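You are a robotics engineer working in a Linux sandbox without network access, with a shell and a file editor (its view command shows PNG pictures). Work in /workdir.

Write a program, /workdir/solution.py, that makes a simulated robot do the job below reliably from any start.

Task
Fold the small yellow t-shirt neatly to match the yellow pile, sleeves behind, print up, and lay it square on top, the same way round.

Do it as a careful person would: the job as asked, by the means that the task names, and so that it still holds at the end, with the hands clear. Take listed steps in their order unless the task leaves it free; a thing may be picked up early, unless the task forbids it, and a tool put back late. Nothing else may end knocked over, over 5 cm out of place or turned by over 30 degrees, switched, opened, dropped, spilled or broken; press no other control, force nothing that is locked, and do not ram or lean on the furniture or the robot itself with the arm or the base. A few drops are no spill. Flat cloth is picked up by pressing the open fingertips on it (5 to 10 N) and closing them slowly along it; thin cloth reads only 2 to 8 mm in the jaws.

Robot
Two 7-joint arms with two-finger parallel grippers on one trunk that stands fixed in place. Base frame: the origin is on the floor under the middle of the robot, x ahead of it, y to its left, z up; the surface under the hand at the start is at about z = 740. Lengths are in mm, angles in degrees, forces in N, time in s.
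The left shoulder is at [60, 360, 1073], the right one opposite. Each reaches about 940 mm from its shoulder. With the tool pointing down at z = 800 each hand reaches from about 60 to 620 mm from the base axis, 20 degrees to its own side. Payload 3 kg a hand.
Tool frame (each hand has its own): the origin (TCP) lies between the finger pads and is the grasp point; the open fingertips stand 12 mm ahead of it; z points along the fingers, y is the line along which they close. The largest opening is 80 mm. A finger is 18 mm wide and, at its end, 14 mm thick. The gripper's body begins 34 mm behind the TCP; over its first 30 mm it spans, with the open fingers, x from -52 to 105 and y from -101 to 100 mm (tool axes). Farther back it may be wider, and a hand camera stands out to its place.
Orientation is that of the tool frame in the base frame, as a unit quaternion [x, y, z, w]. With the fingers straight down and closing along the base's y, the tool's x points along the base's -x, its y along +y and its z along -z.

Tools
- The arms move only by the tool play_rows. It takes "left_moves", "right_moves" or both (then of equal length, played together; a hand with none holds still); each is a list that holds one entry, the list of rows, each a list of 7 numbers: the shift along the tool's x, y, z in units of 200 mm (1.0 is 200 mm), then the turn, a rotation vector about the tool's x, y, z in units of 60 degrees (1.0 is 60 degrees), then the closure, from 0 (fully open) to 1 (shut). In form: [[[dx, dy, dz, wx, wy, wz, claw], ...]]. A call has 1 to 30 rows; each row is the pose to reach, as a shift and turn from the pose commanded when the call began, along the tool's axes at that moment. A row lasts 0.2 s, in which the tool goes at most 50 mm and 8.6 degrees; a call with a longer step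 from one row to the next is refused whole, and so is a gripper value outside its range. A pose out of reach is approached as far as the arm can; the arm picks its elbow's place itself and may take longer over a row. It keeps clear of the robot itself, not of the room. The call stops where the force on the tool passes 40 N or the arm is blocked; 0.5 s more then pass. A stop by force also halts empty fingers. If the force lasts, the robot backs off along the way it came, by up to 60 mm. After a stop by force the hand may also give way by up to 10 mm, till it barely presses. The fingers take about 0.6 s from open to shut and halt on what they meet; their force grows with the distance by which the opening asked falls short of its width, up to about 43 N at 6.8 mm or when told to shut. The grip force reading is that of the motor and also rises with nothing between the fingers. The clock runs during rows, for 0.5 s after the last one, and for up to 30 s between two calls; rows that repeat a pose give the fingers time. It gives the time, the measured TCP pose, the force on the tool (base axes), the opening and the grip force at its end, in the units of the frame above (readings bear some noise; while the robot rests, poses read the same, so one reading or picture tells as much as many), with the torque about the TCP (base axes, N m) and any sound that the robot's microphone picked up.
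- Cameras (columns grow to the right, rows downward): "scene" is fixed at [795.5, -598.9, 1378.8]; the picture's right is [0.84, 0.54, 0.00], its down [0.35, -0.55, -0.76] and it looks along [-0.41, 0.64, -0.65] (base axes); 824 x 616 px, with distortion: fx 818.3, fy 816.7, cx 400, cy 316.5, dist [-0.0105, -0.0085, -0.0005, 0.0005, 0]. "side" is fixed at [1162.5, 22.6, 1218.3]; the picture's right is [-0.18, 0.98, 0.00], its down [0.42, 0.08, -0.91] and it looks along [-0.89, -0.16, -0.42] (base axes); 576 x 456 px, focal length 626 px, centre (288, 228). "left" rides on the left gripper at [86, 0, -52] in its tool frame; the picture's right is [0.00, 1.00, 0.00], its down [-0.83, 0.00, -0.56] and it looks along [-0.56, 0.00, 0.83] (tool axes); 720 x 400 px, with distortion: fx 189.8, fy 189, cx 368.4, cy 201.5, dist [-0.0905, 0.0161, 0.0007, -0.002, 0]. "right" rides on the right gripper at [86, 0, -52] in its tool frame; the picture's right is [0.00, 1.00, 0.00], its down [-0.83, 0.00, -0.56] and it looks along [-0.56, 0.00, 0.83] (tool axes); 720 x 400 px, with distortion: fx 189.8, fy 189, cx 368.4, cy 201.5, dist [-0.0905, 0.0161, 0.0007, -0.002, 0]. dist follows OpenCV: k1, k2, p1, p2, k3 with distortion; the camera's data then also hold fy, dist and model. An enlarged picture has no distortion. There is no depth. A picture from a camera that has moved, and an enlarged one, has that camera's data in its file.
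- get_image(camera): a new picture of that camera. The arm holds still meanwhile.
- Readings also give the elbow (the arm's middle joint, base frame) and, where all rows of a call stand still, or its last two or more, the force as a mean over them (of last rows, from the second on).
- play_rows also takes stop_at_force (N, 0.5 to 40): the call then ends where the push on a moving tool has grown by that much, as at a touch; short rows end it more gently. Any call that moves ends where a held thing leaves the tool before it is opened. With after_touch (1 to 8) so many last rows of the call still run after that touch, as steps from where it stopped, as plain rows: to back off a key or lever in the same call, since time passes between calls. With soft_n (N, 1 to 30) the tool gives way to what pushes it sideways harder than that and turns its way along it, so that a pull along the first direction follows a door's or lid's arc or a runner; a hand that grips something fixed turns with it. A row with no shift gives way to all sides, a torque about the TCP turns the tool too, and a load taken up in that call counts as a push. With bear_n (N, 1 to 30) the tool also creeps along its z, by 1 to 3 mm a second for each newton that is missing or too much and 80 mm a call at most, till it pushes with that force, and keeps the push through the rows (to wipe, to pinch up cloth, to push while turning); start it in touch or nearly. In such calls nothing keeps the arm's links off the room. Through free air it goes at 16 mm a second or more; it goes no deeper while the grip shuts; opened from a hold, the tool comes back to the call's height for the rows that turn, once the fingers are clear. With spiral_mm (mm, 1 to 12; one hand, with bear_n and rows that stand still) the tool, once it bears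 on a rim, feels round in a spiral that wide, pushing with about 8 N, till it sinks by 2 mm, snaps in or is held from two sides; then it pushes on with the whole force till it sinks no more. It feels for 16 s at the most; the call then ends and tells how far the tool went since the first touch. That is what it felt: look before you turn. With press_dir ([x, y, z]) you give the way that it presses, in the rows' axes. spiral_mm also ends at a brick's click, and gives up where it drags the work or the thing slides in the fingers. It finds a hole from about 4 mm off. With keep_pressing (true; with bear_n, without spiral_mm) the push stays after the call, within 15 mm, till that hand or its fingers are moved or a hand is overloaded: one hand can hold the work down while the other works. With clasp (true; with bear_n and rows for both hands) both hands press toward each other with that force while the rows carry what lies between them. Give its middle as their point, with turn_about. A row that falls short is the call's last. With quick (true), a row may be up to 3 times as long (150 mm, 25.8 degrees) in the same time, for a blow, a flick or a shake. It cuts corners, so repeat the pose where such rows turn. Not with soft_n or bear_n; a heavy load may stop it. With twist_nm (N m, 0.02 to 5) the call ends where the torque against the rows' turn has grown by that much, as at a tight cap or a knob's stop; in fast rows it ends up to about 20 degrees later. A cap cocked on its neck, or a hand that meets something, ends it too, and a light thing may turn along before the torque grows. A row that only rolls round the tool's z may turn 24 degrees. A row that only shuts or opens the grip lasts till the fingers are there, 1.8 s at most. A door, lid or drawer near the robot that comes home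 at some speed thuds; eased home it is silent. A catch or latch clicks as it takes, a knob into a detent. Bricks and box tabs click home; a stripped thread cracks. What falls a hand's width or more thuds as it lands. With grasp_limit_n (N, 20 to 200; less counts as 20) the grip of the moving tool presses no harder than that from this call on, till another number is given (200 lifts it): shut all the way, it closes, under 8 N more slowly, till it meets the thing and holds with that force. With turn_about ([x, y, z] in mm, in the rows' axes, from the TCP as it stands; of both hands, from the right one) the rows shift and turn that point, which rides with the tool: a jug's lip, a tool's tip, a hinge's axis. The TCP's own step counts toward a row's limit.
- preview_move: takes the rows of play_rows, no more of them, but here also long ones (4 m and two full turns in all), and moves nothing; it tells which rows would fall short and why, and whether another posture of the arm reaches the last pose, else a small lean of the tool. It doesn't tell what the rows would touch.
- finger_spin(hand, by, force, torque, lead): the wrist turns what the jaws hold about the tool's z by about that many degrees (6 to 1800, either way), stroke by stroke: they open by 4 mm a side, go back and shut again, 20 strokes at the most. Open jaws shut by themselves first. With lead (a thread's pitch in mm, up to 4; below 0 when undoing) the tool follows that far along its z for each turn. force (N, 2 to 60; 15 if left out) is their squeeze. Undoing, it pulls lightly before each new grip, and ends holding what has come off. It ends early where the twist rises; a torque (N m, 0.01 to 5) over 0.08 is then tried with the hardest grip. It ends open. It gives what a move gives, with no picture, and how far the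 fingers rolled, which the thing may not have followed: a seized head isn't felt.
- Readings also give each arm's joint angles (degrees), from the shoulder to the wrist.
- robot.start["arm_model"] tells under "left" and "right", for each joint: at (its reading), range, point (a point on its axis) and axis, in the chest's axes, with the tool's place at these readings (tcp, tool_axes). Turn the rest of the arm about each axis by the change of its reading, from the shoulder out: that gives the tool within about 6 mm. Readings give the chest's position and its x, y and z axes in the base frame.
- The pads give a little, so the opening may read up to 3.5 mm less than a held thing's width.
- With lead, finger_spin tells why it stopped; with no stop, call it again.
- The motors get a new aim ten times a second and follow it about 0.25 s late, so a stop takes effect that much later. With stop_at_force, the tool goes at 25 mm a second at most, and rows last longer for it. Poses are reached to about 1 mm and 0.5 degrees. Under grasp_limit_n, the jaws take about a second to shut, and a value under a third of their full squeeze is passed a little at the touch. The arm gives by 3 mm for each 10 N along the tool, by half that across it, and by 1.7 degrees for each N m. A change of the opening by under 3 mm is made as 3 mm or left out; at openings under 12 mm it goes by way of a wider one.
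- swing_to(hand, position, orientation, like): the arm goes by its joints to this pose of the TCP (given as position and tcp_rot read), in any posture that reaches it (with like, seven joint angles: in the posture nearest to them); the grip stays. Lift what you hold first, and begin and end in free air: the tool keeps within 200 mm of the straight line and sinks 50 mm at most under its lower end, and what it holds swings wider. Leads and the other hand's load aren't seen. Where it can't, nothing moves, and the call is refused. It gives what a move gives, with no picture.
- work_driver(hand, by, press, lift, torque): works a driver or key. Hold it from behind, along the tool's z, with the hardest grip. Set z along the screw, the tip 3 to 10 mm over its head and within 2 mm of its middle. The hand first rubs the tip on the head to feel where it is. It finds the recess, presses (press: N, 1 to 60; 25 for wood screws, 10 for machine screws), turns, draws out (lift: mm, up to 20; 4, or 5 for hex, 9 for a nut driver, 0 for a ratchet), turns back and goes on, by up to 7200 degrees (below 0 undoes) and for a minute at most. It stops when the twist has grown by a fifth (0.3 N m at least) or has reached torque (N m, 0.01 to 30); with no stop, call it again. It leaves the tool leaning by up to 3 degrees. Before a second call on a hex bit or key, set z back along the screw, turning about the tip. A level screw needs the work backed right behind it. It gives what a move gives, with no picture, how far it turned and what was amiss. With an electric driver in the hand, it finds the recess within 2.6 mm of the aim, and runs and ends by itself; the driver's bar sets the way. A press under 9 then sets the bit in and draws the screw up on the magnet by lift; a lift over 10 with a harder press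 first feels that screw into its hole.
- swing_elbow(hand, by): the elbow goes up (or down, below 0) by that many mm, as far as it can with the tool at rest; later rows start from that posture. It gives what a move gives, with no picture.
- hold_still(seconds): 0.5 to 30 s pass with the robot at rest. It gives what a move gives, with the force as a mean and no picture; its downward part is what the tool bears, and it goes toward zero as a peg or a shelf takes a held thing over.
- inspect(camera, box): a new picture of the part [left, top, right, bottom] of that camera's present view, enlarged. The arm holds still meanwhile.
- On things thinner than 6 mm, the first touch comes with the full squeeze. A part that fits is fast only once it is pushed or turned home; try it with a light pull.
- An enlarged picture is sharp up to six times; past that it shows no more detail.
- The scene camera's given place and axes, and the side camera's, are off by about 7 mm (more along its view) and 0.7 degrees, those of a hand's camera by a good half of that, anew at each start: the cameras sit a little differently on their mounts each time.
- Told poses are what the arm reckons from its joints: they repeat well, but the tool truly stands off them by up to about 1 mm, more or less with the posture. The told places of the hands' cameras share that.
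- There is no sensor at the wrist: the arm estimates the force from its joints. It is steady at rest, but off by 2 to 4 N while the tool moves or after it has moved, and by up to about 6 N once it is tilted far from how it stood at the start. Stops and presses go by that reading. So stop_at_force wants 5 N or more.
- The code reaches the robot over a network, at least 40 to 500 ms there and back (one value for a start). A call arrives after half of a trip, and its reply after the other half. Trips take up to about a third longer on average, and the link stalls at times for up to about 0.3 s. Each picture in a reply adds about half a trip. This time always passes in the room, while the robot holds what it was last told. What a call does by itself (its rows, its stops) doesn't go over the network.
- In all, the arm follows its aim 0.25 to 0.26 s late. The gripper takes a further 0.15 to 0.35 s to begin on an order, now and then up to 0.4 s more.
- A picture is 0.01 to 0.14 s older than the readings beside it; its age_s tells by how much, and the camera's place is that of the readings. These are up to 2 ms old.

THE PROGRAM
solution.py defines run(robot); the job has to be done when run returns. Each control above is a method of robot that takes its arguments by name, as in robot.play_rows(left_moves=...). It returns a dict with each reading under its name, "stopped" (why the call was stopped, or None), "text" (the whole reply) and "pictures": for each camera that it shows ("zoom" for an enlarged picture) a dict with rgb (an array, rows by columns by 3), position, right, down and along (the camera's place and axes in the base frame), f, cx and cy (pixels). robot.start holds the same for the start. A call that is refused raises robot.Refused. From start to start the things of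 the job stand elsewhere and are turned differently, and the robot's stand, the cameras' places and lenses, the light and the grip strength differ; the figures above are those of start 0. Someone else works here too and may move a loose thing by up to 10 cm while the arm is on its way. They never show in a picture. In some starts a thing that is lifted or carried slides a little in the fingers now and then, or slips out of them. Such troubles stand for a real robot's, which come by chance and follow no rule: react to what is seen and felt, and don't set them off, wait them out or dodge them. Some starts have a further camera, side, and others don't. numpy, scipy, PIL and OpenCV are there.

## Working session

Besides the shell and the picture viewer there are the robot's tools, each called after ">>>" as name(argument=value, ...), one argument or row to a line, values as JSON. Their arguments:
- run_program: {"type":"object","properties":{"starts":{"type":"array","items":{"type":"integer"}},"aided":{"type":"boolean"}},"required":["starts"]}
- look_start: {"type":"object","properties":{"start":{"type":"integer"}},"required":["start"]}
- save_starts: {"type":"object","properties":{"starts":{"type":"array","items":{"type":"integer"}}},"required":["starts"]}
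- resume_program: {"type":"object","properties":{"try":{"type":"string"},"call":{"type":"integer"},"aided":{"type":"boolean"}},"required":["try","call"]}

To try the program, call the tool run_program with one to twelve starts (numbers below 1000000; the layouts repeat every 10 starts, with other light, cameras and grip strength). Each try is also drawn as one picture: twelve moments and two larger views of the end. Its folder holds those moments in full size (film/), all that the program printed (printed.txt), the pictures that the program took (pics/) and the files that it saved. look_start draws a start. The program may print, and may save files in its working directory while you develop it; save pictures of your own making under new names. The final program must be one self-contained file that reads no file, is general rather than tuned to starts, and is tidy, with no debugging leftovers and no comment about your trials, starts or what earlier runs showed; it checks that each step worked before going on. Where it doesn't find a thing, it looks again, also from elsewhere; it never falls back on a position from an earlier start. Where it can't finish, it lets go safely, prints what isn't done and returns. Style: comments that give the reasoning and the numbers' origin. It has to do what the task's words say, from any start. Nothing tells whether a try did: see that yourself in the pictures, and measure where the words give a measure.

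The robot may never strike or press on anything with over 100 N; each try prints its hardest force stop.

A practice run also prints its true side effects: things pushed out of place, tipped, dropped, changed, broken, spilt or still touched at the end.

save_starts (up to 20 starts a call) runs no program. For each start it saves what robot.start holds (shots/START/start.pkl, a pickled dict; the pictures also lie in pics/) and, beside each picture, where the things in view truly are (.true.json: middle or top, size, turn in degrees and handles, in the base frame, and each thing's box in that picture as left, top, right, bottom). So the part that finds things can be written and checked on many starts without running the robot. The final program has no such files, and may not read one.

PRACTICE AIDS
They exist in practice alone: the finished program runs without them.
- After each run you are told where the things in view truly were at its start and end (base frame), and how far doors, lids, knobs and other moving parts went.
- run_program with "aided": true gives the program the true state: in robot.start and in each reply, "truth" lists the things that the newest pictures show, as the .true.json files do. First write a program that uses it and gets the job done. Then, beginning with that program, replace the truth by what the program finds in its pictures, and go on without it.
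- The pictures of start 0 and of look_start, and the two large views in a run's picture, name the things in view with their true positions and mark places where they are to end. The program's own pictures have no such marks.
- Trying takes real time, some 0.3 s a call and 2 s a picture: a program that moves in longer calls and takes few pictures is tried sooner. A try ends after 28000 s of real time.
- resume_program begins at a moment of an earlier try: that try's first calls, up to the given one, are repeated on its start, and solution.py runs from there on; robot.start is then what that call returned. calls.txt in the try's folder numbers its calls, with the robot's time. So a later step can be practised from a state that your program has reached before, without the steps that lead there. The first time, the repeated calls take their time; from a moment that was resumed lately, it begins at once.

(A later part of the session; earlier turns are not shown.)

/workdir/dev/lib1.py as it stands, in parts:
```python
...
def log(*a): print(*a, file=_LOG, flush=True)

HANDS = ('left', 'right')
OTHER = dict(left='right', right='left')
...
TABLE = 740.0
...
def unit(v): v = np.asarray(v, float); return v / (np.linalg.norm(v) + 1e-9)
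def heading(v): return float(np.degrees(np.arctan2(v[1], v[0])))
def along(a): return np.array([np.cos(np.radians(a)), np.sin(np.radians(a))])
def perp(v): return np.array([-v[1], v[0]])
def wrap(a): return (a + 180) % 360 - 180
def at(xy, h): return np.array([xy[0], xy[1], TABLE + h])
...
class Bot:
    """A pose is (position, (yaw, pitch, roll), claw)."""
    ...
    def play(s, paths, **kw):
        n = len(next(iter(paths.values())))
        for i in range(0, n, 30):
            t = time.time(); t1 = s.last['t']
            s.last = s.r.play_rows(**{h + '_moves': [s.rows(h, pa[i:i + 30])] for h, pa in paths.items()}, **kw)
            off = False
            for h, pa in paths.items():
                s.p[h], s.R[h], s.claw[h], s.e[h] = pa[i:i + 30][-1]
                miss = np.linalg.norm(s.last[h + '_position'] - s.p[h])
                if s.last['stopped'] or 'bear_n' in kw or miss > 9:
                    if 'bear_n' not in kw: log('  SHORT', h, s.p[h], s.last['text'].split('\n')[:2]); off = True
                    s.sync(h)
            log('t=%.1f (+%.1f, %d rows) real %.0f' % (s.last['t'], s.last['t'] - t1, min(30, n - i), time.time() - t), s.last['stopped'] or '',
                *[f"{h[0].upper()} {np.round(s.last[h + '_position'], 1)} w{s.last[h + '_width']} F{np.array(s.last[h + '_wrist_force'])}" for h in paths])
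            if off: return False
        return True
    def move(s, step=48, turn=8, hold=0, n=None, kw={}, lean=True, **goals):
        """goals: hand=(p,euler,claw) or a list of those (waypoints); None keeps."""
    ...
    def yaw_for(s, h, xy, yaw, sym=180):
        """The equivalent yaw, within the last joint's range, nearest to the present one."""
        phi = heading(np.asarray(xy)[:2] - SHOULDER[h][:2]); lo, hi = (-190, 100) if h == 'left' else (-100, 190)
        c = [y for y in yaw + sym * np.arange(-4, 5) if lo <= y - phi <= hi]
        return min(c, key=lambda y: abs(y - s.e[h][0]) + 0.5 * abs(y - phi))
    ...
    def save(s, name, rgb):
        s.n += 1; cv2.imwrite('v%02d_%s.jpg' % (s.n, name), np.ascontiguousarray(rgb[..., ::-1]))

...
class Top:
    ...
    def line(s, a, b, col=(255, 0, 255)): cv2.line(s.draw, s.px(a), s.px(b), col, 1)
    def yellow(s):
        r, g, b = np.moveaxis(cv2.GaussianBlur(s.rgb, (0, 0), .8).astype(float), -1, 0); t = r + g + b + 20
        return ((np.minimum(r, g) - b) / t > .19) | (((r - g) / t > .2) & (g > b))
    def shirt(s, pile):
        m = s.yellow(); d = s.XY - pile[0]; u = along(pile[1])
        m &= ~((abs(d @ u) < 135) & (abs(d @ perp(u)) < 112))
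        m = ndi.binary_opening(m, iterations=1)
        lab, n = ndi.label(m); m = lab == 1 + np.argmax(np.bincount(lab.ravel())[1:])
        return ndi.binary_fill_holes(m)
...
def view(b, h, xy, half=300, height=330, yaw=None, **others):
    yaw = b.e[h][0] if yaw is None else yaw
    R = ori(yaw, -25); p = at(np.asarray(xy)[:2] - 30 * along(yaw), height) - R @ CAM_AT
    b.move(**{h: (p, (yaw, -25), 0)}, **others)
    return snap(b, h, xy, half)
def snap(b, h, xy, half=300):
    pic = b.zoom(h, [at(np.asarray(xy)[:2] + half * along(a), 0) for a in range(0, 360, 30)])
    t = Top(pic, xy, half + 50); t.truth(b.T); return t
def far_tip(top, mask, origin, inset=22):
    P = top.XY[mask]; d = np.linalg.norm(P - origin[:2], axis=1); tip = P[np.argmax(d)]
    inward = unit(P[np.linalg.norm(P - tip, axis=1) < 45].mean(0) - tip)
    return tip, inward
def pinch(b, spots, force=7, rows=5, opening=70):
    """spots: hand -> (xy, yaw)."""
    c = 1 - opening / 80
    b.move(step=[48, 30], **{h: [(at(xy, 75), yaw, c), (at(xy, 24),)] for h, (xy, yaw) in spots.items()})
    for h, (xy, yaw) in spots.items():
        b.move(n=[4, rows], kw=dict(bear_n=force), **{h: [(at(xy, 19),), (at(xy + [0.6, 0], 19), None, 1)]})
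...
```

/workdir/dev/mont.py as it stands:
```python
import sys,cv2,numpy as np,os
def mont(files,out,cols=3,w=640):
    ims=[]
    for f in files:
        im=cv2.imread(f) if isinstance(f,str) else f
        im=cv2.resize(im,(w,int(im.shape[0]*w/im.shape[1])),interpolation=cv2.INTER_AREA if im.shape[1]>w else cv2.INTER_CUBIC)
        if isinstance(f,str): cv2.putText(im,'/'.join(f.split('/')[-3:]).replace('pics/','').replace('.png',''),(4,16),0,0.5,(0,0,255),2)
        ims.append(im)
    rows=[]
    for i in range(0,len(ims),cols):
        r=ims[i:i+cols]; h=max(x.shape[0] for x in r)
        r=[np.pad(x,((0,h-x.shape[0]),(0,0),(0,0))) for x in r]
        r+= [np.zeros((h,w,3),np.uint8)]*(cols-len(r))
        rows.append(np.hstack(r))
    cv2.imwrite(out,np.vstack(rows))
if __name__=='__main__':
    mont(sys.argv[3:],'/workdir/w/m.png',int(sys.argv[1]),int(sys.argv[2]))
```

View /workdir/runs/005_start0/film.png

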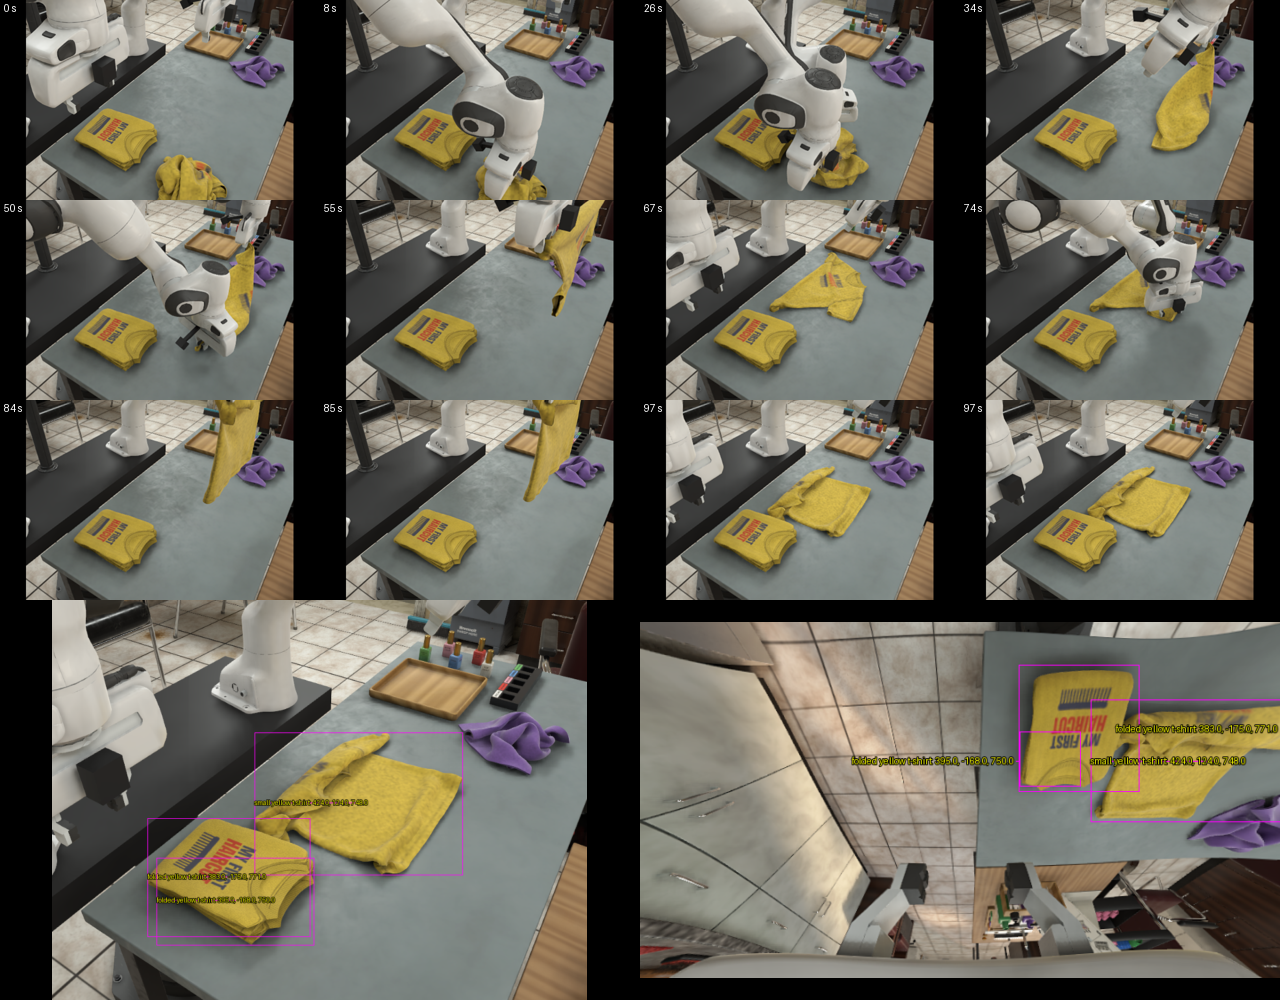

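View /workdir/w/m.png

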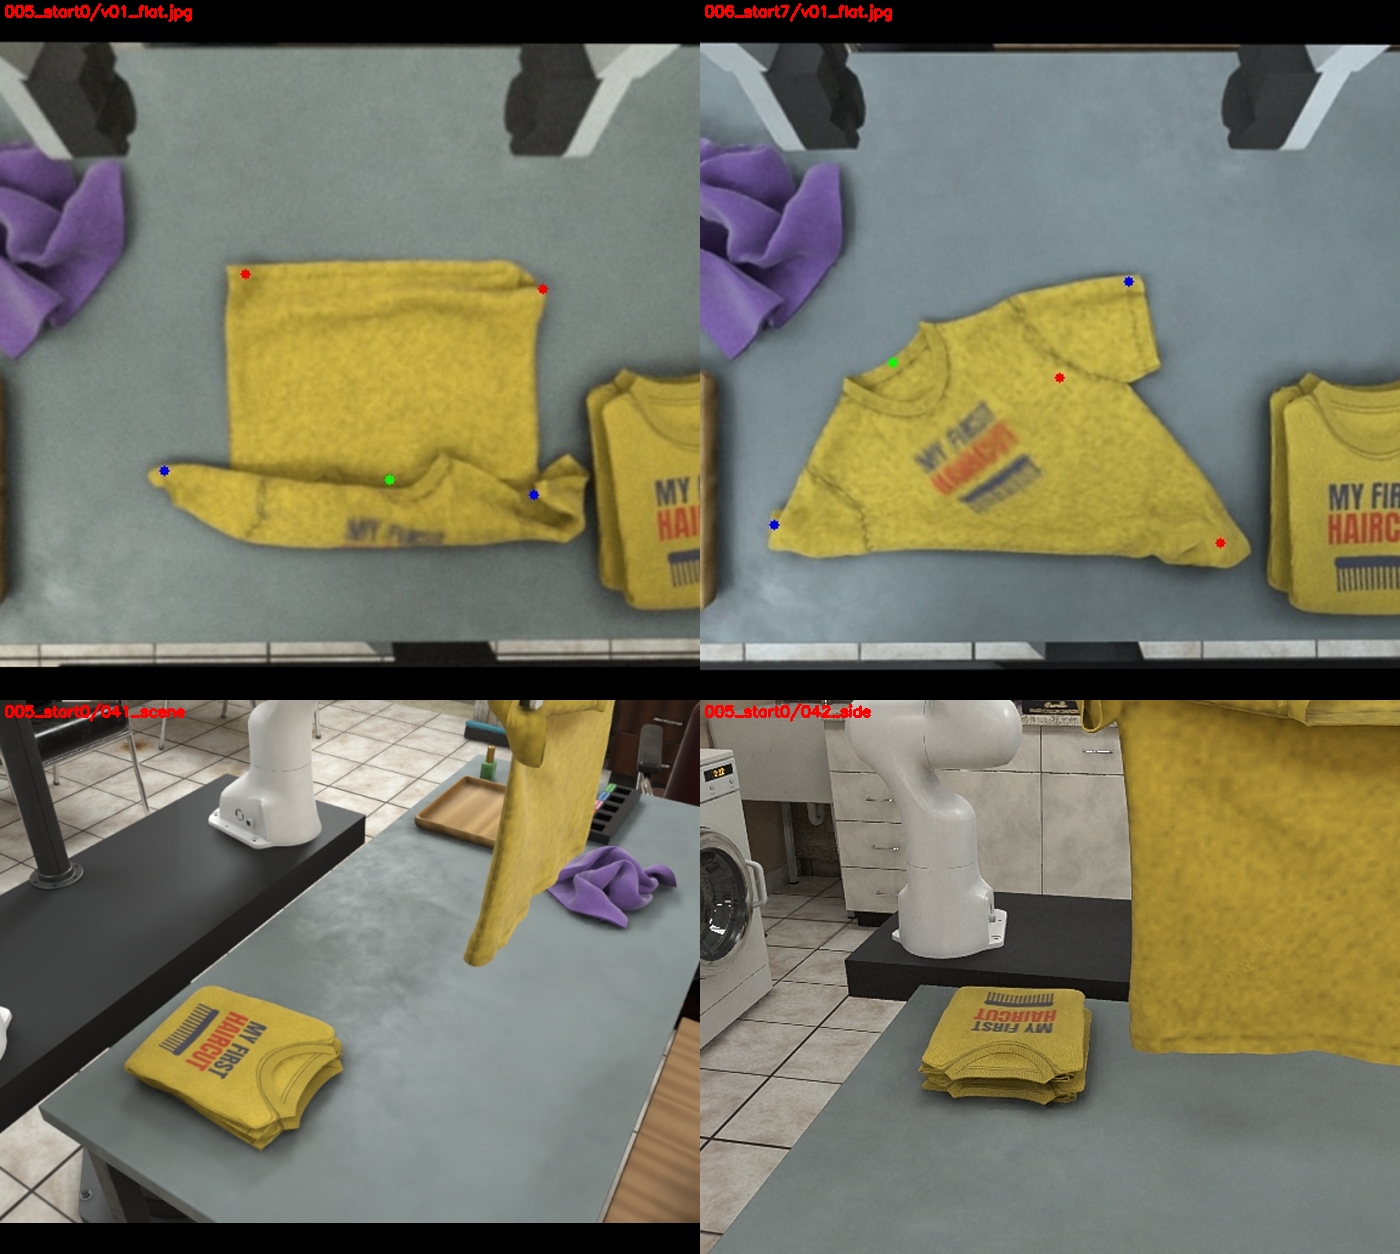

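```bash
cd /workdir/runs; tail -n +13 006*/log.txt | cut -c1-200; python3 ../dev/mont.py 3 500 006_start7/film/0[89]* 006_start7/film/10*
```

```text
{'left': np.int64(-90), 'right': np.int64(90)}
t=73.6 (+5.9, 20 rows) real 8  R [ 619.5 -133.7 1210.4] w0.0 F[-0.4 -0.8 -0.3] L [ 619.7  284.3 1209.8] w0.0 F[-2.  -1.1 -0.7]
t=75.2 (+1.6, 1 rows) real 2  L [ 619.3  295.  1209.7] w0.0 F[-0.2 -1.4 -0.2] R [ 619.7 -144.6 1209.9] w0.0 F[0.7 1.1 0.1]
span 440 1.25
t=76.0 (+0.8, 1 rows) real 1  L [ 619.7  304.5 1209.4] w0.0 F[-0.1 -1.9 -0.2] R [ 620.1 -154.7 1210. ] w0.0 F[-0.2  0.   0.1]
span 460 0.95
t=76.8 (+0.8, 1 rows) real 1  L [ 620.   314.8 1209.6] w0.0 F[ 0.3 -1.6  0. ] R [ 619.3 -164.4 1209.8] w0.0 F[0.9 1.2 0.3]
span 480 1.4
t=77.7 (+0.9, 1 rows) real 1  L [ 619.5  324.5 1209.3] w0.0 F[ 0.1 -2.6 -1. ] R [ 620.  -174.4 1209.8] w0.0 F[0.9 1.4 0. ]
span 500 2.0
  SHORT left [385. 308. 762.] ['t: 83.1', 'left_position: [361.6, 320.3, 793.4]']
  SHORT right [ 385. -158.  762.] ['t: 83.1', 'left_position: [361.6, 320.3, 793.4]']
t=83.1 (+5.4, 21 rows) real 5 stopped in row 19 (right hand): the force on the tool passed its limit at 40 N (the readings are from after the stop); the commanded pose is now the measured one L [361.6
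t=87.0 (+3.9, 5 rows) real 5  L [361.  320.2 883.7] w48.1 F[-0.5 -0.9 -1.2] R [ 359.3 -169.2  883.6] w48.1 F[-0.3  0.7  0.6]
t=90.0 (+3.0, 12 rows) real 3  L [ 544.4   75.6 1107.6] w79.9 F[-0.6 -0.2 -2. ] R [ 398.9 -379.9 1039.4] w48.1 F[ 0.5  2.3 -0.4]
   truth [[493.0, 66.0, 742.0], [329.0, -94.0, 742.0], [589.0, -3.0, 749.0], [346.0, 352.0, 741.0]] [509.0, 233.0, 742.0] open 0.6 top 779.0
```

View /workdir/w/m.png

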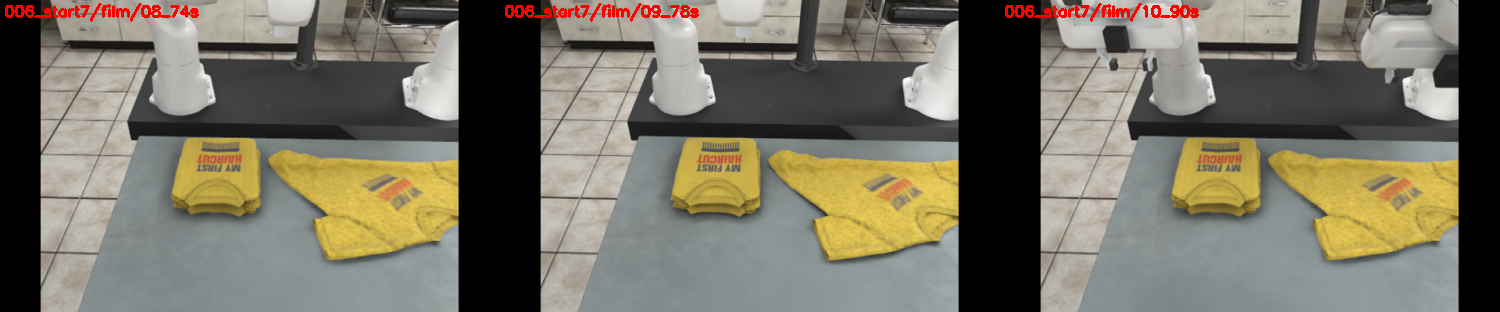

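```bash
cd /workdir; python3 - <<'EOF'
s=open('dev/lib1.py').read()
s=s[:s.index('def pinch(b')]
s=s.replace("s.last['text'].split('\\n')[:2]","[l for l in s.last['text'].split('\\n') if not l.startswith(('left_','right_','chest','t:'))]")
s+='''
import os, re
START = int((re.findall(r'start(\\d+)', os.getcwd()) or [0])[-1])
def pile_of(robot):
    t = max((t for t in robot.start['truth'] if 'folded' in t['name']), key=lambda t: t['centre'][2])
    return np.array(t['centre'][:2]), t['yaw'] + 90
def pinch(b, spots, opening=55, h0=12.8, pre=None, tries=2):
    """spots: hand -> (xy, euler)."""
    c = 1 - opening / 80
    for k in range(tries):
        b.move(step=[48, 30, 6], **{h: [(at(xy, 90), e, c), (at(xy, h0 + 8),), (at(xy, h0 - k),)] for h, (xy, e) in spots.items()})
        dz = {h: np.clip((b.last[h + '_wrist_force'][2] - 7) * .3, -1.5, 5) for h in spots}
        b.move(n=[1, 3, 1, 2], **{h: [(at(xy, h0 - k + dz[h]),), (at(xy + [.5, 0], h0 - k + dz[h]), None, .85), (None, None, 1), (at(xy, h0 + 15),)] for h, (xy, e) in spots.items()})
        spots = {h: s for h, s in spots.items() if b.last[h + '_width'] < 1.2}
        if not spots: return True
        log('EMPTY', spots)
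    return False
HALF = np.array([(0, 0), (-13, 48), (-3, 55), (22, 135), (80, 250), (163, 208), (150, 156), (390, 156), (390, 0)], float)
def dense(poly, step=6):
    return np.concatenate([np.linspace(a, c, max(2, int(np.linalg.norm(c - a) / step)), endpoint=False) for a, c in zip(poly, np.roll(poly, -1, 0))])
OUTLINE = np.concatenate([HALF, HALF[-2:0:-1] * [1, -1]])
class Frame:
    def __init__(s, o, a): s.o = np.array(o, float); s.a = a; s.u = along(a); s.v = perp(s.u)
    def __call__(s, u, v): return s.o + np.multiply.outer(u, s.u) + np.multiply.outer(v, s.v)
    def inv(s, P): d = np.asarray(P)[..., :2] - s.o; return np.stack([d @ s.u, d @ s.v], -1)
def fit(top, mask, poly, inits):
    from scipy.optimize import least_squares
    sd = (ndi.distance_transform_edt(~mask) - ndi.distance_transform_edt(mask)) * top.mm; D = dense(poly)
    def res(q): return ndi.map_coordinates(sd, ((top.o - Frame(q[:2], q[2])(*D.T)) / top.mm).T, order=1, mode='nearest')
    best = min((least_squares(res, q, loss='soft_l1', f_scale=4) for q in inits), key=lambda r: r.cost)
    F = Frame(best.x[:2], best.x[2]); log('fit', best.x, 'mean', np.abs(best.fun).mean())
    P = F(*poly.T)
    for a, c in zip(P, np.roll(P, -1, 0)): top.line(a, c)
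    return F
def extreme(top, mask, near, d, r=60):
    P = top.XY[mask]; P = P[np.linalg.norm(P - near, axis=1) < r]
    return P[np.argmax(P @ d)] if len(P) else np.array(near)
'''
open('dev/lib2.py','w').write(s)
EOF
cat > dev/e5.py <<'EOF'
VAR = dict(zip([0, 7, 9, 10, 17, 19, 20, 27, 29, 30, 37, 39], [
    ('two', 25, 'T1'), ('two', -8, 'T1'), ('sleeve', 25, 'T1'), ('sleeve', -8, 'T1'), ('hem', -8, 'T1'), ('two', 25, 'hang'),
    ('two', -8, 'T2'), ('two', 10, 'hang'), ('hem', 25, 'T1'), ('two', 10, 'T2'), ('two', -20, 'T1'), ('two', 25, 'T2')]))
def run(robot):
    mode, vh, tr = VAR[START]; log(START, mode, vh, tr)
    b = Bot(robot); T = [t for t in robot.start['truth'] if 'small' in t['name']][0]; c = np.array(T['centre'][:2]); pile = pile_of(robot)
    y0 = pile[0][1] + 171
    P = lambda x, y, h: np.array([x, y + y0, TABLE + h])
    b.move(step=[48, 30, 48, 48], right=[(at(c, 150), 0, 0.3), (at(c, 75),), (None, None, 1), (at(c, 330),)], left=[(P(560, 420, 330), 0)] * 4)
    b.move(right=[(P(620, 200, 370),), (P(620, -130, 90),)], left=[(P(560, 500, 400), 0), (P(600, 220, 330), (0, -25))])
    t = snap(b, 'left', P(620, 80, 0)); tip, inw = far_tip(t, t.shirt(pile), b.p['right'])
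    g = tip + 22 * inw
    pinch(b, dict(left=(g, b.yaw_for('left', g, heading(inw)))), 65)
    b.move(right=[(None, None, 0), (P(560, -330, 330), (0, -25)), (P(500, -480, 330),), (P(500, -480, 330),), (P(600, -100, 330),)],
           left=[(None,), (P(620, 100, 350),), (P(600, -30, 600), 0), (P(600, -90, 540),), (P(600, 330, 200),)])
    t = snap(b, 'right', P(620, 50, 0)); tip, inw = far_tip(t, t.shirt(pile), b.p['left'])
    g = tip + 22 * inw
    pinch(b, dict(right=(g, b.yaw_for('right', g, heading(inw)))), 65)
    Y = {h: b.yaw_for(h, (600, 100), 90) for h in HANDS}; Y = dict(left=-60, right=60)
    b.move(left=[(P(700, 340, 340), 0), (P(720, 385, 330),), (P(380, 420, 40),), (None, None, 0), (P(420, 420, 150),), (P(540, 260, 360), (0, -25))],
           right=[(P(700, -80, 340), 0), (P(720, -70, 330),), (P(380, -30, 60),), (None,), (None,), (P(400, -60, 75),)])
    t = snap(b, 'left', P(500, 180, 0), 330); b.save('diag', t.draw); C = np.array(b.T['own_corners'])[:, :2]
    S2 = C[2:][np.argmax(C[2:, 0])]; Q = t.XY[t.yellow()]; inw = unit(Q[np.linalg.norm(Q - S2, axis=1) < 45].mean(0) - S2)
    S2 = extreme(t, t.yellow(), S2, -inw, 30); g = S2 + 22 * inw
    pinch(b, dict(left=(g, b.yaw_for('left', g, heading(inw)))), 60)
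    # side lay, toward the robot
    ys, yh = 262, -32
    b.move(left=[(P(600, 200, 300),), (P(700, ys, 540), b.yaw_for('left', (600, 300), 90 - 10)), (P(830, ys, 490),)], right=[(P(450, -40, 250),), (P(700, yh, 445), 35), (P(830, yh, 395),)], hold=2)
    robot.get_image(camera='scene')
    b.move(step=32, left=[(P(385, ys, 120),), (P(305, ys, 35),), (None, None, .3), (P(285, ys, 110),)], right=[(P(385, yh, 50),), (P(375, yh, 35),), (None, None, .3), (P(365, yh, 110),)])
    mid = P(530, 140, 0)[:2]; park = (P(450, -250, 330), 0)
    t = view(b, 'left', mid, 290, 430, yaw=0, right=park); m = t.shirt(pile)
    F = fit(t, m, OUTLINE, [(*(mid + [0, 200]), -90)]); b.save('flat', t.draw)
    W = 92
    def flap(sg):
        # sg: side (+v or -v)
        out = sg * F.v
        up = extreme(t, m, F(80, sg * 250), unit(out - .3 * F.u)); lo = extreme(t, m, F(163, sg * 208), unit(out + 1.5 * F.u), 45)
        gs = F.inv((up + lo) / 2) - [0, sg * 12]; gh = F.inv(extreme(t, m, F(390, sg * 156), unit(out + F.u))) - [16, sg * 10]
        ends = dict(left=(gs, np.array([gs[0], sg * 2 * W - gs[1]])), right=(gh, np.array([gh[0] - 4, sg * (vh + 10)])))
        log('flap', ends)
        groups = dict(two=[HANDS], sleeve=[('left',), ('right',)], hem=[('right',), ('left',)])[mode]
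        for hs in groups:
            if len(hs) == 1:
                o = OTHER[hs[0]]
                if b.p[o][2] < TABLE + 300 or o == 'left': b.move(**{o: park if o == 'right' else (P(450, 480, 330), 0)})
            Y = {h: b.yaw_for(h, F(*ends[h][0]), F.a) for h in hs}
            pinch(b, {h: (F(*ends[h][0]), Y[h]) for h in hs}, 42)
            G = {}
            for h in hs:
                a, z = ends[h]; r = abs(a[1] - z[1]) / 2; G[h] = []
                for th in (30, 60, 90, 120, 150, 180):
                    k = (1 - np.cos(np.radians(th))) / 2
                    G[h].append((at(F(*(a + k * (z - a))), 20 + 8 * k + .62 * r * np.sin(np.radians(th))),))
                G[h] += [(None, None, .5), (at(F(*(z - [0, sg * 25])), 28),), (at(F(*(z - [0, sg * 30])), 110),)]
            b.move(step=25, **G)
    flap(1); t1 = view(b, 'left', mid, 290, 430, yaw=0, right=park); b.save('flap1', t1.draw)
    flap(-1); t = view(b, 'left', mid, 250, 400, yaw=0, right=park); m = t.shirt(pile)
    STRIP = np.array([(0, 0), (-13, 48), (-3, 55), (8, 92), (390, 78 + vh / 2), (390, -78 - vh / 2), (8, -92), (-3, -55), (-13, -48)], float)
    F = fit(t, m, STRIP, [(*F.o, F.a)]); b.save('strip', t.draw)
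    PF = Frame(pile[0], pile[1])
    def both_at_collar(u, op):
        sg = 1 if F.v[0] < 0 else -1
        sp = dict(left=(F(u, sg * 72), (b.yaw_for('left', F.o, F.a + 90, 180), 0)), right=(F(u, -sg * 72), (b.yaw_for('right', F.o, F.a + 90), 0)))
        sp['left'] = (sp['left'][0], (wrap(F.a + 90), 14)); sp['right'] = (sp['right'][0], (wrap(F.a + 90) + 180, 4))
        b.move(left=(at(sp['left'][0] + [-60, 120], 200), sp['left'][1]), right=(at(sp['right'][0] + [30, -200], 200), sp['right'][1]))
        pinch(b, sp, op, 15)
        return sp
    def carry2(h1, path):
        # turn the pair of hands onto the pile's axes
        c0 = (b.p['left'] + b.p['right'])[:2] / 2; a0 = heading(b.p['left'] - b.p['right']) % 360; a1 = (PF.a + 90) % 360; c1 = PF(path[0][0], 0)
        G = {h: [] for h in HANDS}; e0 = dict(b.e)
        def add(c, a, hh, claw=None):
            for h, sg in (('left', 1), ('right', -1)): G[h].append((at(c + sg * 73 * along(a), hh), (e0[h][0] + a - a0, 12 if a != a0 else e0[h][1]), claw))
        add(c0 + F.u * 120, a0, h1)
        for k in (.25, .5, .75, 1): add(c0 + F.u * 120 + k * (c1 - c0 - F.u * 120), a0 + k * (a1 - a0), h1 + 50 * k)
        b.move(step=35, hold=4, **G); robot.get_image(camera='scene'); robot.get_image(camera='side'); G = {h: [] for h in HANDS}
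        for u, hh in path: add(PF(u, 0), a1, hh + 42)
        add(PF(path[-1][0], 0), a1, path[-1][1] + 42, .4); add(PF(path[-1][0] + 5, 0), a1, 150)
        b.move(step=22, **G)
    if tr == 'hang':
        both_at_collar(22, 50); carry2(410, [(85, 385), (55, 365), (-115, 205), (-60, 150), (30, 75), (88, 28)])
    else:
        g = F(374, 0); b.move(left=(P(450, 480, 330), 0))
        Y = b.yaw_for('right', g, F.a + 90); pinch(b, dict(right=(g, Y)), 48, 14)
        G = []
        for th in (30, 60, 90, 120, 150, 180):
            k = (1 - np.cos(np.radians(th))) / 2; G.append((at(F(374 - k * 335, 0), 20 + 16 * k + 100 * np.sin(np.radians(th))),))
        b.move(step=28, right=G + [(None, None, .5), (at(F(15, 0), 36),), (at(F(10, 0), 120),), park])
        t = view(b, 'left', F(110, 0), 180, 300, yaw=0); b.save('half', t.draw)
        if tr == 'T2':
            both_at_collar(26, 60); carry2(240, [(-140, 205), (-100, 175), (90, 30)])
        else:
            g = F(20, 0); Y = b.yaw_for('left', g, F.a + 90); pinch(b, dict(left=(g, Y)), 64, 16)
            Y1 = Y + wrap(PF.a - F.a - 180)
            b.move(step=35, hold=4, left=[(at(F(140, 0), 240),), (at(PF(-140, 0), 290), Y1)], right=[(P(400, -450, 330),)] * 2); robot.get_image(camera='scene'); robot.get_image(camera='side')
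            b.move(step=22, left=[(at(PF(-140, 0), 250),), (at(PF(-100, 0), 217),), (at(PF(90, 0), 72),), (None, None, .4), (at(PF(95, 0), 150),)])
    t = view(b, 'right', pile[0], 170, 300, yaw=0, left=(P(450, 330, 330), 0)); b.save('end', t.draw)
EOF
cat dev/lib2.py dev/e5.py > solution.py; python3 -c "import ast;ast.parse(open('solution.py').read())"
```

```text
(no output)
```

>>> run_program(
  starts=[0,7,9,10,17,19,20,27,29,30,37,39],
  aided=true,
)

```text
start 0: the program ran to its end; ended at 149 s after 45 calls; force stops 6, the hardest at 40 N; side effects: none; picture: runs/007_start0/film.png
truly, at the start (base frame, mm): small yellow t-shirt middle [663.0, -218.0, 770.0], its own corners (two of the hem, then the upper outer ends) [[629.0, -236.0, 747.0], [657.0, -237.0, 741.0], [725.0, -300.0, 741.0], [628.0, -120.0, 741.0]], the middle of its top edge [704.0, -190.0, 741.0], 21% lying open; folded yellow t-shirt middle [382.0, -171.0, 771.0], turned -86.0 degrees; folded yellow t-shirt middle [394.0, -165.0, 750.0], turned -88.0 degrees
truly, at the end (base frame, mm): small yellow t-shirt middle [334.0, -121.0, 785.0], its own corners (two of the hem, then the upper outer ends) [[490.0, -64.0, 743.0], [361.0, -48.0, 757.0], [311.0, -151.0, 787.0], [352.0, -139.0, 788.0]], the middle of its top edge [453.0, -145.0, 786.0], 29% lying open; folded yellow t-shirt middle [382.0, -173.0, 771.0], turned -85.0 degrees; folded yellow t-shirt middle [396.0, -168.0, 750.0], turned -91.0 degrees; purple towel middle [644.0, 477.0, 761.0], its own corners [[746.0, 555.0, 746.0], [662.0, 473.0, 742.0], [704.0, 386.0, 743.0], [509.0, 494.0, 743.0]], 29% lying open; bamboo towel tray middle [380.0, 620.0, 751.0], turned -90.0 degrees

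start 7: the program ran to its end; ended at 163 s after 46 calls; force stops 2, the hardest at 42 N; side effects: none; picture: runs/007_start7/film.png
truly, at the start (base frame, mm): small yellow t-shirt middle [659.0, -272.0, 770.0], its own corners (two of the hem, then the upper outer ends) [[629.0, -295.0, 747.0], [656.0, -291.0, 741.0], [735.0, -342.0, 741.0], [609.0, -181.0, 741.0]], the middle of its top edge [695.0, -237.0, 741.0], 21% lying open; folded yellow t-shirt middle [375.0, -236.0, 771.0], turned -91.0 degrees; folded yellow t-shirt middle [385.0, -234.0, 750.0], turned -93.0 degrees; purple towel middle [644.0, 378.0, 761.0], its own corners [[745.0, 456.0, 746.0], [662.0, 373.0, 742.0], [704.0, 287.0, 743.0], [509.0, 394.0, 743.0]], 29% lying open
truly, at the end (base frame, mm): small yellow t-shirt middle [487.0, 88.0, 750.0], its own corners (two of the hem, then the upper outer ends) [[489.0, -127.0, 759.0], [451.0, -101.0, 751.0], [486.0, 159.0, 779.0], [472.0, 183.0, 759.0]], the middle of its top edge [509.0, 276.0, 742.0], 41% lying open; folded yellow t-shirt middle [371.0, -244.0, 771.0], turned -90.0 degrees; folded yellow t-shirt middle [385.0, -235.0, 750.0], turned -93.0 degrees; purple towel middle [644.0, 378.0, 761.0], its own corners [[745.0, 456.0, 746.0], [662.0, 373.0, 742.0], [704.0, 287.0, 743.0], [509.0, 394.0, 743.0]], 29% lying open; bamboo towel tray middle [380.0, 520.0, 751.0], turned -90.0 degrees

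start 9: the program ran to its end; ended at 192 s after 53 calls; force stops 8, the hardest at 40 N; side effects: kid tee pile was pushed out of place; picture: runs/007_start9/film.png
truly, at the start (base frame, mm): small yellow t-shirt middle [644.0, -107.0, 771.0], its own corners (two of the hem, then the upper outer ends) [[610.0, -125.0, 747.0], [637.0, -126.0, 741.0], [705.0, -190.0, 741.0], [611.0, -8.0, 741.0]], the middle of its top edge [685.0, -79.0, 741.0], 21% lying open; folded yellow t-shirt middle [383.0, -195.0, 771.0], turned -87.0 degrees; folded yellow t-shirt middle [394.0, -189.0, 750.0], turned -90.0 degrees
truly, at the end (base frame, mm): small yellow t-shirt middle [346.0, -154.0, 802.0], its own corners (two of the hem, then the upper outer ends) [[409.0, -75.0, 741.0], [352.0, -51.0, 790.0], [304.0, -124.0, 782.0], [345.0, -223.0, 783.0]], the middle of its top edge [432.0, -162.0, 798.0], 23% lying open; folded yellow t-shirt middle [353.0, -160.0, 771.0], turned -123.0 degrees; folded yellow t-shirt middle [390.0, -208.0, 750.0], turned -91.0 degrees; purple towel middle [644.0, 477.0, 761.0], its own corners [[746.0, 555.0, 746.0], [662.0, 473.0, 742.0], [704.0, 386.0, 743.0], [509.0, 494.0, 743.0]], 29% lying open

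start 10: the program ran to its end; ended at 201 s after 55 calls; force stops 1, the hardest at 40 N; side effects: none; picture: runs/007_start10/film.png
truly, at the start (base frame, mm): small yellow t-shirt middle [663.0, -218.0, 770.0], its own corners (two of the hem, then the upper outer ends) [[629.0, -236.0, 747.0], [657.0, -236.0, 741.0], [725.0, -300.0, 741.0], [628.0, -120.0, 741.0]], the middle of its top edge [704.0, -190.0, 741.0], 21% lying open; folded yellow t-shirt middle [382.0, -171.0, 771.0], turned -86.0 degrees; folded yellow t-shirt middle [394.0, -165.0, 750.0], turned -88.0 degrees; black bottle pump middle [952.0, -71.0, 816.0], turned 0.0 degrees; black bottle pump middle [952.0, -146.0, 816.0], turned 0.0 degrees
truly, at the end (base frame, mm): small yellow t-shirt middle [299.0, -96.0, 775.0], its own corners (two of the hem, then the upper outer ends) [[307.0, -81.0, 793.0], [463.0, -170.0, 788.0], [207.0, -107.0, 692.0], [301.0, -38.0, 754.0]], the middle of its top edge [285.0, -36.0, 769.0], 24% lying open; folded yellow t-shirt middle [382.0, -171.0, 771.0], turned -86.0 degrees; folded yellow t-shirt middle [394.0, -165.0, 750.0], turned -88.0 degrees; purple towel middle [644.0, 478.0, 761.0], its own corners [[745.0, 556.0, 746.0], [662.0, 473.0, 742.0], [703.0, 387.0, 743.0], [509.0, 494.0, 743.0]], 29% lying open; bamboo towel tray middle [380.0, 620.0, 751.0], turned -90.0 degrees

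start 17: the program ran to its end; ended at 209 s after 59 calls; force stops 10, the hardest at 40 N; side effects: none; picture: runs/007_start17/film.png
truly, at the start (base frame, mm): small yellow t-shirt middle [659.0, -272.0, 770.0], its own corners (two of the hem, then the upper outer ends) [[629.0, -295.0, 747.0], [656.0, -291.0, 741.0], [734.0, -342.0, 741.0], [609.0, -181.0, 741.0]], the middle of its top edge [695.0, -237.0, 741.0], 21% lying open; folded yellow t-shirt middle [375.0, -236.0, 771.0], turned -91.0 degrees; folded yellow t-shirt middle [385.0, -234.0, 750.0], turned -93.0 degrees
truly, at the end (base frame, mm): small yellow t-shirt middle [316.0, -109.0, 765.0], its own corners (two of the hem, then the upper outer ends) [[415.0, -108.0, 752.0], [404.0, -102.0, 749.0], [182.0, -120.0, 678.0], [370.0, -23.0, 741.0]], the middle of its top edge [241.0, -78.0, 743.0], 28% lying open; folded yellow t-shirt middle [377.0, -231.0, 771.0], turned -90.0 degrees; folded yellow t-shirt middle [384.0, -230.0, 750.0], turned -93.0 degrees; purple towel middle [644.0, 377.0, 761.0], its own corners [[746.0, 455.0, 746.0], [662.0, 373.0, 742.0], [704.0, 286.0, 743.0], [509.0, 394.0, 743.0]], 29% lying open; bamboo towel tray middle [380.0, 520.0, 751.0], turned -90.0 degrees

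start 19: the program ran to its end; ended at 161 s after 40 calls; force stops 4, the hardest at 40 N; side effects: none; picture: runs/007_start19/film.png
truly, at the start (base frame, mm): small yellow t-shirt middle [644.0, -107.0, 771.0], its own corners (two of the hem, then the upper outer ends) [[610.0, -125.0, 747.0], [637.0, -126.0, 741.0], [705.0, -190.0, 741.0], [611.0, -8.0, 741.0]], the middle of its top edge [685.0, -79.0, 741.0], 21% lying open; folded yellow t-shirt middle [383.0, -195.0, 771.0], turned -87.0 degrees; folded yellow t-shirt middle [394.0, -189.0, 750.0], turned -90.0 degrees
truly, at the end (base frame, mm): small yellow t-shirt middle [442.0, 75.0, 748.0], its own corners (two of the hem, then the upper outer ends) [[423.0, -121.0, 786.0], [473.0, -39.0, 751.0], [266.0, 258.0, 747.0], [674.0, 39.0, 748.0]], the middle of its top edge [520.0, 237.0, 742.0], 66% lying open; folded yellow t-shirt middle [389.0, -205.0, 771.0], turned -91.0 degrees; folded yellow t-shirt middle [401.0, -205.0, 750.0], turned -94.0 degrees; purple towel middle [644.0, 477.0, 761.0], its own corners [[746.0, 555.0, 746.0], [662.0, 473.0, 742.0], [704.0, 386.0, 743.0], [509.0, 494.0, 743.0]], 29% lying open

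start 20: the program ran to its end; ended at 136 s after 47 calls; force stops 4, the hardest at 58 N; side effects: none; picture: runs/007_start20/film.png
truly, at the start (base frame, mm): small yellow t-shirt middle [663.0, -218.0, 770.0], its own corners (two of the hem, then the upper outer ends) [[629.0, -236.0, 747.0], [657.0, -237.0, 741.0], [725.0, -300.0, 741.0], [628.0, -120.0, 741.0]], the middle of its top edge [704.0, -190.0, 741.0], 21% lying open; folded yellow t-shirt middle [382.0, -171.0, 771.0], turned -86.0 degrees; folded yellow t-shirt middle [394.0, -165.0, 750.0], turned -88.0 degrees
truly, at the end (base frame, mm): small yellow t-shirt middle [367.0, 181.0, 753.0], its own corners (two of the hem, then the upper outer ends) [[443.0, 192.0, 759.0], [266.0, -28.0, 745.0], [298.0, 275.0, 778.0], [482.0, 256.0, 763.0]], the middle of its top edge [499.0, 267.0, 742.0], 34% lying open; folded yellow t-shirt middle [382.0, -171.0, 771.0], turned -86.0 degrees; folded yellow t-shirt middle [394.0, -165.0, 750.0], turned -88.0 degrees; bamboo towel tray middle [380.0, 620.0, 751.0], turned -90.0 degrees

start 27: the program ran to its end; ended at 150 s after 41 calls; force stops 1, the hardest at 40 N; side effects: none; picture: runs/007_start27/film.png
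truly, at the start (base frame, mm): small yellow t-shirt middle [659.0, -272.0, 770.0], its own corners (two of the hem, then the upper outer ends) [[629.0, -295.0, 747.0], [656.0, -291.0, 741.0], [735.0, -342.0, 741.0], [609.0, -181.0, 741.0]], the middle of its top edge [695.0, -237.0, 741.0], 21% lying open; folded yellow t-shirt middle [375.0, -236.0, 771.0], turned -91.0 degrees; folded yellow t-shirt middle [385.0, -234.0, 750.0], turned -93.0 degrees
truly, at the end (base frame, mm): small yellow t-shirt middle [577.0, 103.0, 770.0], its own corners (two of the hem, then the upper outer ends) [[485.0, 134.0, 742.0], [537.0, 127.0, 741.0], [574.0, 164.0, 742.0], [614.0, 159.0, 742.0]], the middle of its top edge [560.0, 70.0, 801.0], 18% lying open; folded yellow t-shirt middle [375.0, -236.0, 771.0], turned -91.0 degrees; folded yellow t-shirt middle [385.0, -234.0, 750.0], turned -93.0 degrees; purple towel middle [644.0, 378.0, 761.0], its own corners [[745.0, 456.0, 746.0], [662.0, 373.0, 742.0], [704.0, 287.0, 743.0], [509.0, 394.0, 743.0]], 29% lying open; bamboo towel tray middle [380.0, 520.0, 751.0], turned -90.0 degrees

start 29: the program ran to its end; ended at 212 s after 55 calls; force stops 6, the hardest at 45 N; side effects: none; picture: runs/007_start29/film.png
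truly, at the start (base frame, mm): small yellow t-shirt middle [644.0, -107.0, 771.0], its own corners (two of the hem, then the upper outer ends) [[610.0, -124.0, 747.0], [637.0, -125.0, 741.0], [705.0, -190.0, 741.0], [611.0, -8.0, 741.0]], the middle of its top edge [685.0, -79.0, 741.0], 21% lying open; folded yellow t-shirt middle [383.0, -195.0, 771.0], turned -87.0 degrees; folded yellow t-shirt middle [394.0, -189.0, 750.0], turned -90.0 degrees
truly, at the end (base frame, mm): small yellow t-shirt middle [330.0, -158.0, 793.0], its own corners (two of the hem, then the upper outer ends) [[342.0, -60.0, 741.0], [365.0, -95.0, 746.0], [271.0, -276.0, 779.0], [272.0, -245.0, 790.0]], the middle of its top edge [461.0, -183.0, 783.0], 27% lying open; folded yellow t-shirt middle [383.0, -194.0, 771.0], turned -86.0 degrees; folded yellow t-shirt middle [396.0, -188.0, 750.0], turned -90.0 degrees; purple towel middle [644.0, 478.0, 761.0], its own corners [[745.0, 556.0, 746.0], [662.0, 473.0, 742.0], [703.0, 387.0, 743.0], [509.0, 494.0, 743.0]], 29% lying open

start 30: the program ran to its end; ended at 119 s after 45 calls; force stops 1, the hardest at 40 N; side effects: none; picture: runs/007_start30/film.png
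truly, at the start (base frame, mm): small yellow t-shirt middle [663.0, -218.0, 770.0], its own corners (two of the hem, then the upper outer ends) [[629.0, -236.0, 747.0], [657.0, -236.0, 741.0], [725.0, -300.0, 741.0], [628.0, -120.0, 741.0]], the middle of its top edge [704.0, -190.0, 741.0], 21% lying open; folded yellow t-shirt middle [382.0, -171.0, 771.0], turned -86.0 degrees; folded yellow t-shirt middle [394.0, -165.0, 750.0], turned -88.0 degrees
truly, at the end (base frame, mm): small yellow t-shirt middle [310.0, 197.0, 759.0], its own corners (two of the hem, then the upper outer ends) [[270.0, 214.0, 765.0], [302.0, -26.0, 745.0], [268.0, 276.0, 762.0], [334.0, 273.0, 754.0]], the middle of its top edge [303.0, 282.0, 780.0], 23% lying open; bamboo towel tray middle [380.0, 620.0, 751.0], turned -90.0 degrees

start 37: the program ran to its end; ended at 177 s after 45 calls; force stops 0; side effects: none; picture: runs/007_start37/film.png
truly, at the start (base frame, mm): small yellow t-shirt middle [659.0, -272.0, 770.0], its own corners (two of the hem, then the upper outer ends) [[629.0, -295.0, 747.0], [656.0, -291.0, 741.0], [735.0, -342.0, 741.0], [609.0, -181.0, 741.0]], the middle of its top edge [695.0, -237.0, 741.0], 21% lying open; folded yellow t-shirt middle [375.0, -236.0, 771.0], turned -91.0 degrees; folded yellow t-shirt middle [385.0, -234.0, 750.0], turned -93.0 degrees
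truly, at the end (base frame, mm): small yellow t-shirt middle [276.0, -154.0, 747.0], its own corners (two of the hem, then the upper outer ends) [[186.0, -212.0, 652.0], [173.0, -163.0, 611.0], [366.0, -117.0, 754.0], [329.0, -124.0, 755.0]], the middle of its top edge [387.0, -42.0, 742.0], 27% lying open; folded yellow t-shirt middle [372.0, -240.0, 771.0], turned -90.0 degrees; folded yellow t-shirt middle [387.0, -230.0, 750.0], turned -93.0 degrees; purple towel middle [644.0, 378.0, 761.0], its own corners [[745.0, 456.0, 746.0], [662.0, 373.0, 742.0], [704.0, 287.0, 743.0], [509.0, 394.0, 743.0]], 29% lying open; bamboo towel tray middle [380.0, 520.0, 751.0], turned -90.0 degrees

start 39: the program ran to its end; ended at 159 s after 48 calls; force stops 6, the hardest at 40 N; side effects: kid tee is still touched; picture: runs/007_start39/film.png
truly, at the start (base frame, mm): small yellow t-shirt middle [644.0, -107.0, 771.0], its own corners (two of the hem, then the upper outer ends) [[610.0, -124.0, 747.0], [637.0, -125.0, 741.0], [705.0, -190.0, 741.0], [611.0, -8.0, 741.0]], the middle of its top edge [685.0, -79.0, 741.0], 21% lying open; folded yellow t-shirt middle [383.0, -195.0, 771.0], turned -87.0 degrees; folded yellow t-shirt middle [394.0, -189.0, 750.0], turned -90.0 degrees; black bottle pump middle [952.0, -71.0, 816.0], turned 0.0 degrees; black bottle pump middle [952.0, -146.0, 816.0], turned 0.0 degrees
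truly, at the end (base frame, mm): small yellow t-shirt middle [277.0, -171.0, 757.0], its own corners (two of the hem, then the upper outer ends) [[435.0, -85.0, 756.0], [403.0, -97.0, 780.0], [200.0, -160.0, 593.0], [259.0, -311.0, 747.0]], the middle of its top edge [167.0, -229.0, 734.0], 35% lying open; folded yellow t-shirt middle [385.0, -194.0, 771.0], turned -86.0 degrees; folded yellow t-shirt middle [395.0, -184.0, 750.0], turned -90.0 degrees; purple towel middle [644.0, 478.0, 761.0], its own corners [[745.0, 556.0, 746.0], [662.0, 473.0, 742.0], [703.0, 387.0, 743.0], [509.0, 494.0, 743.0]], 29% lying open
```

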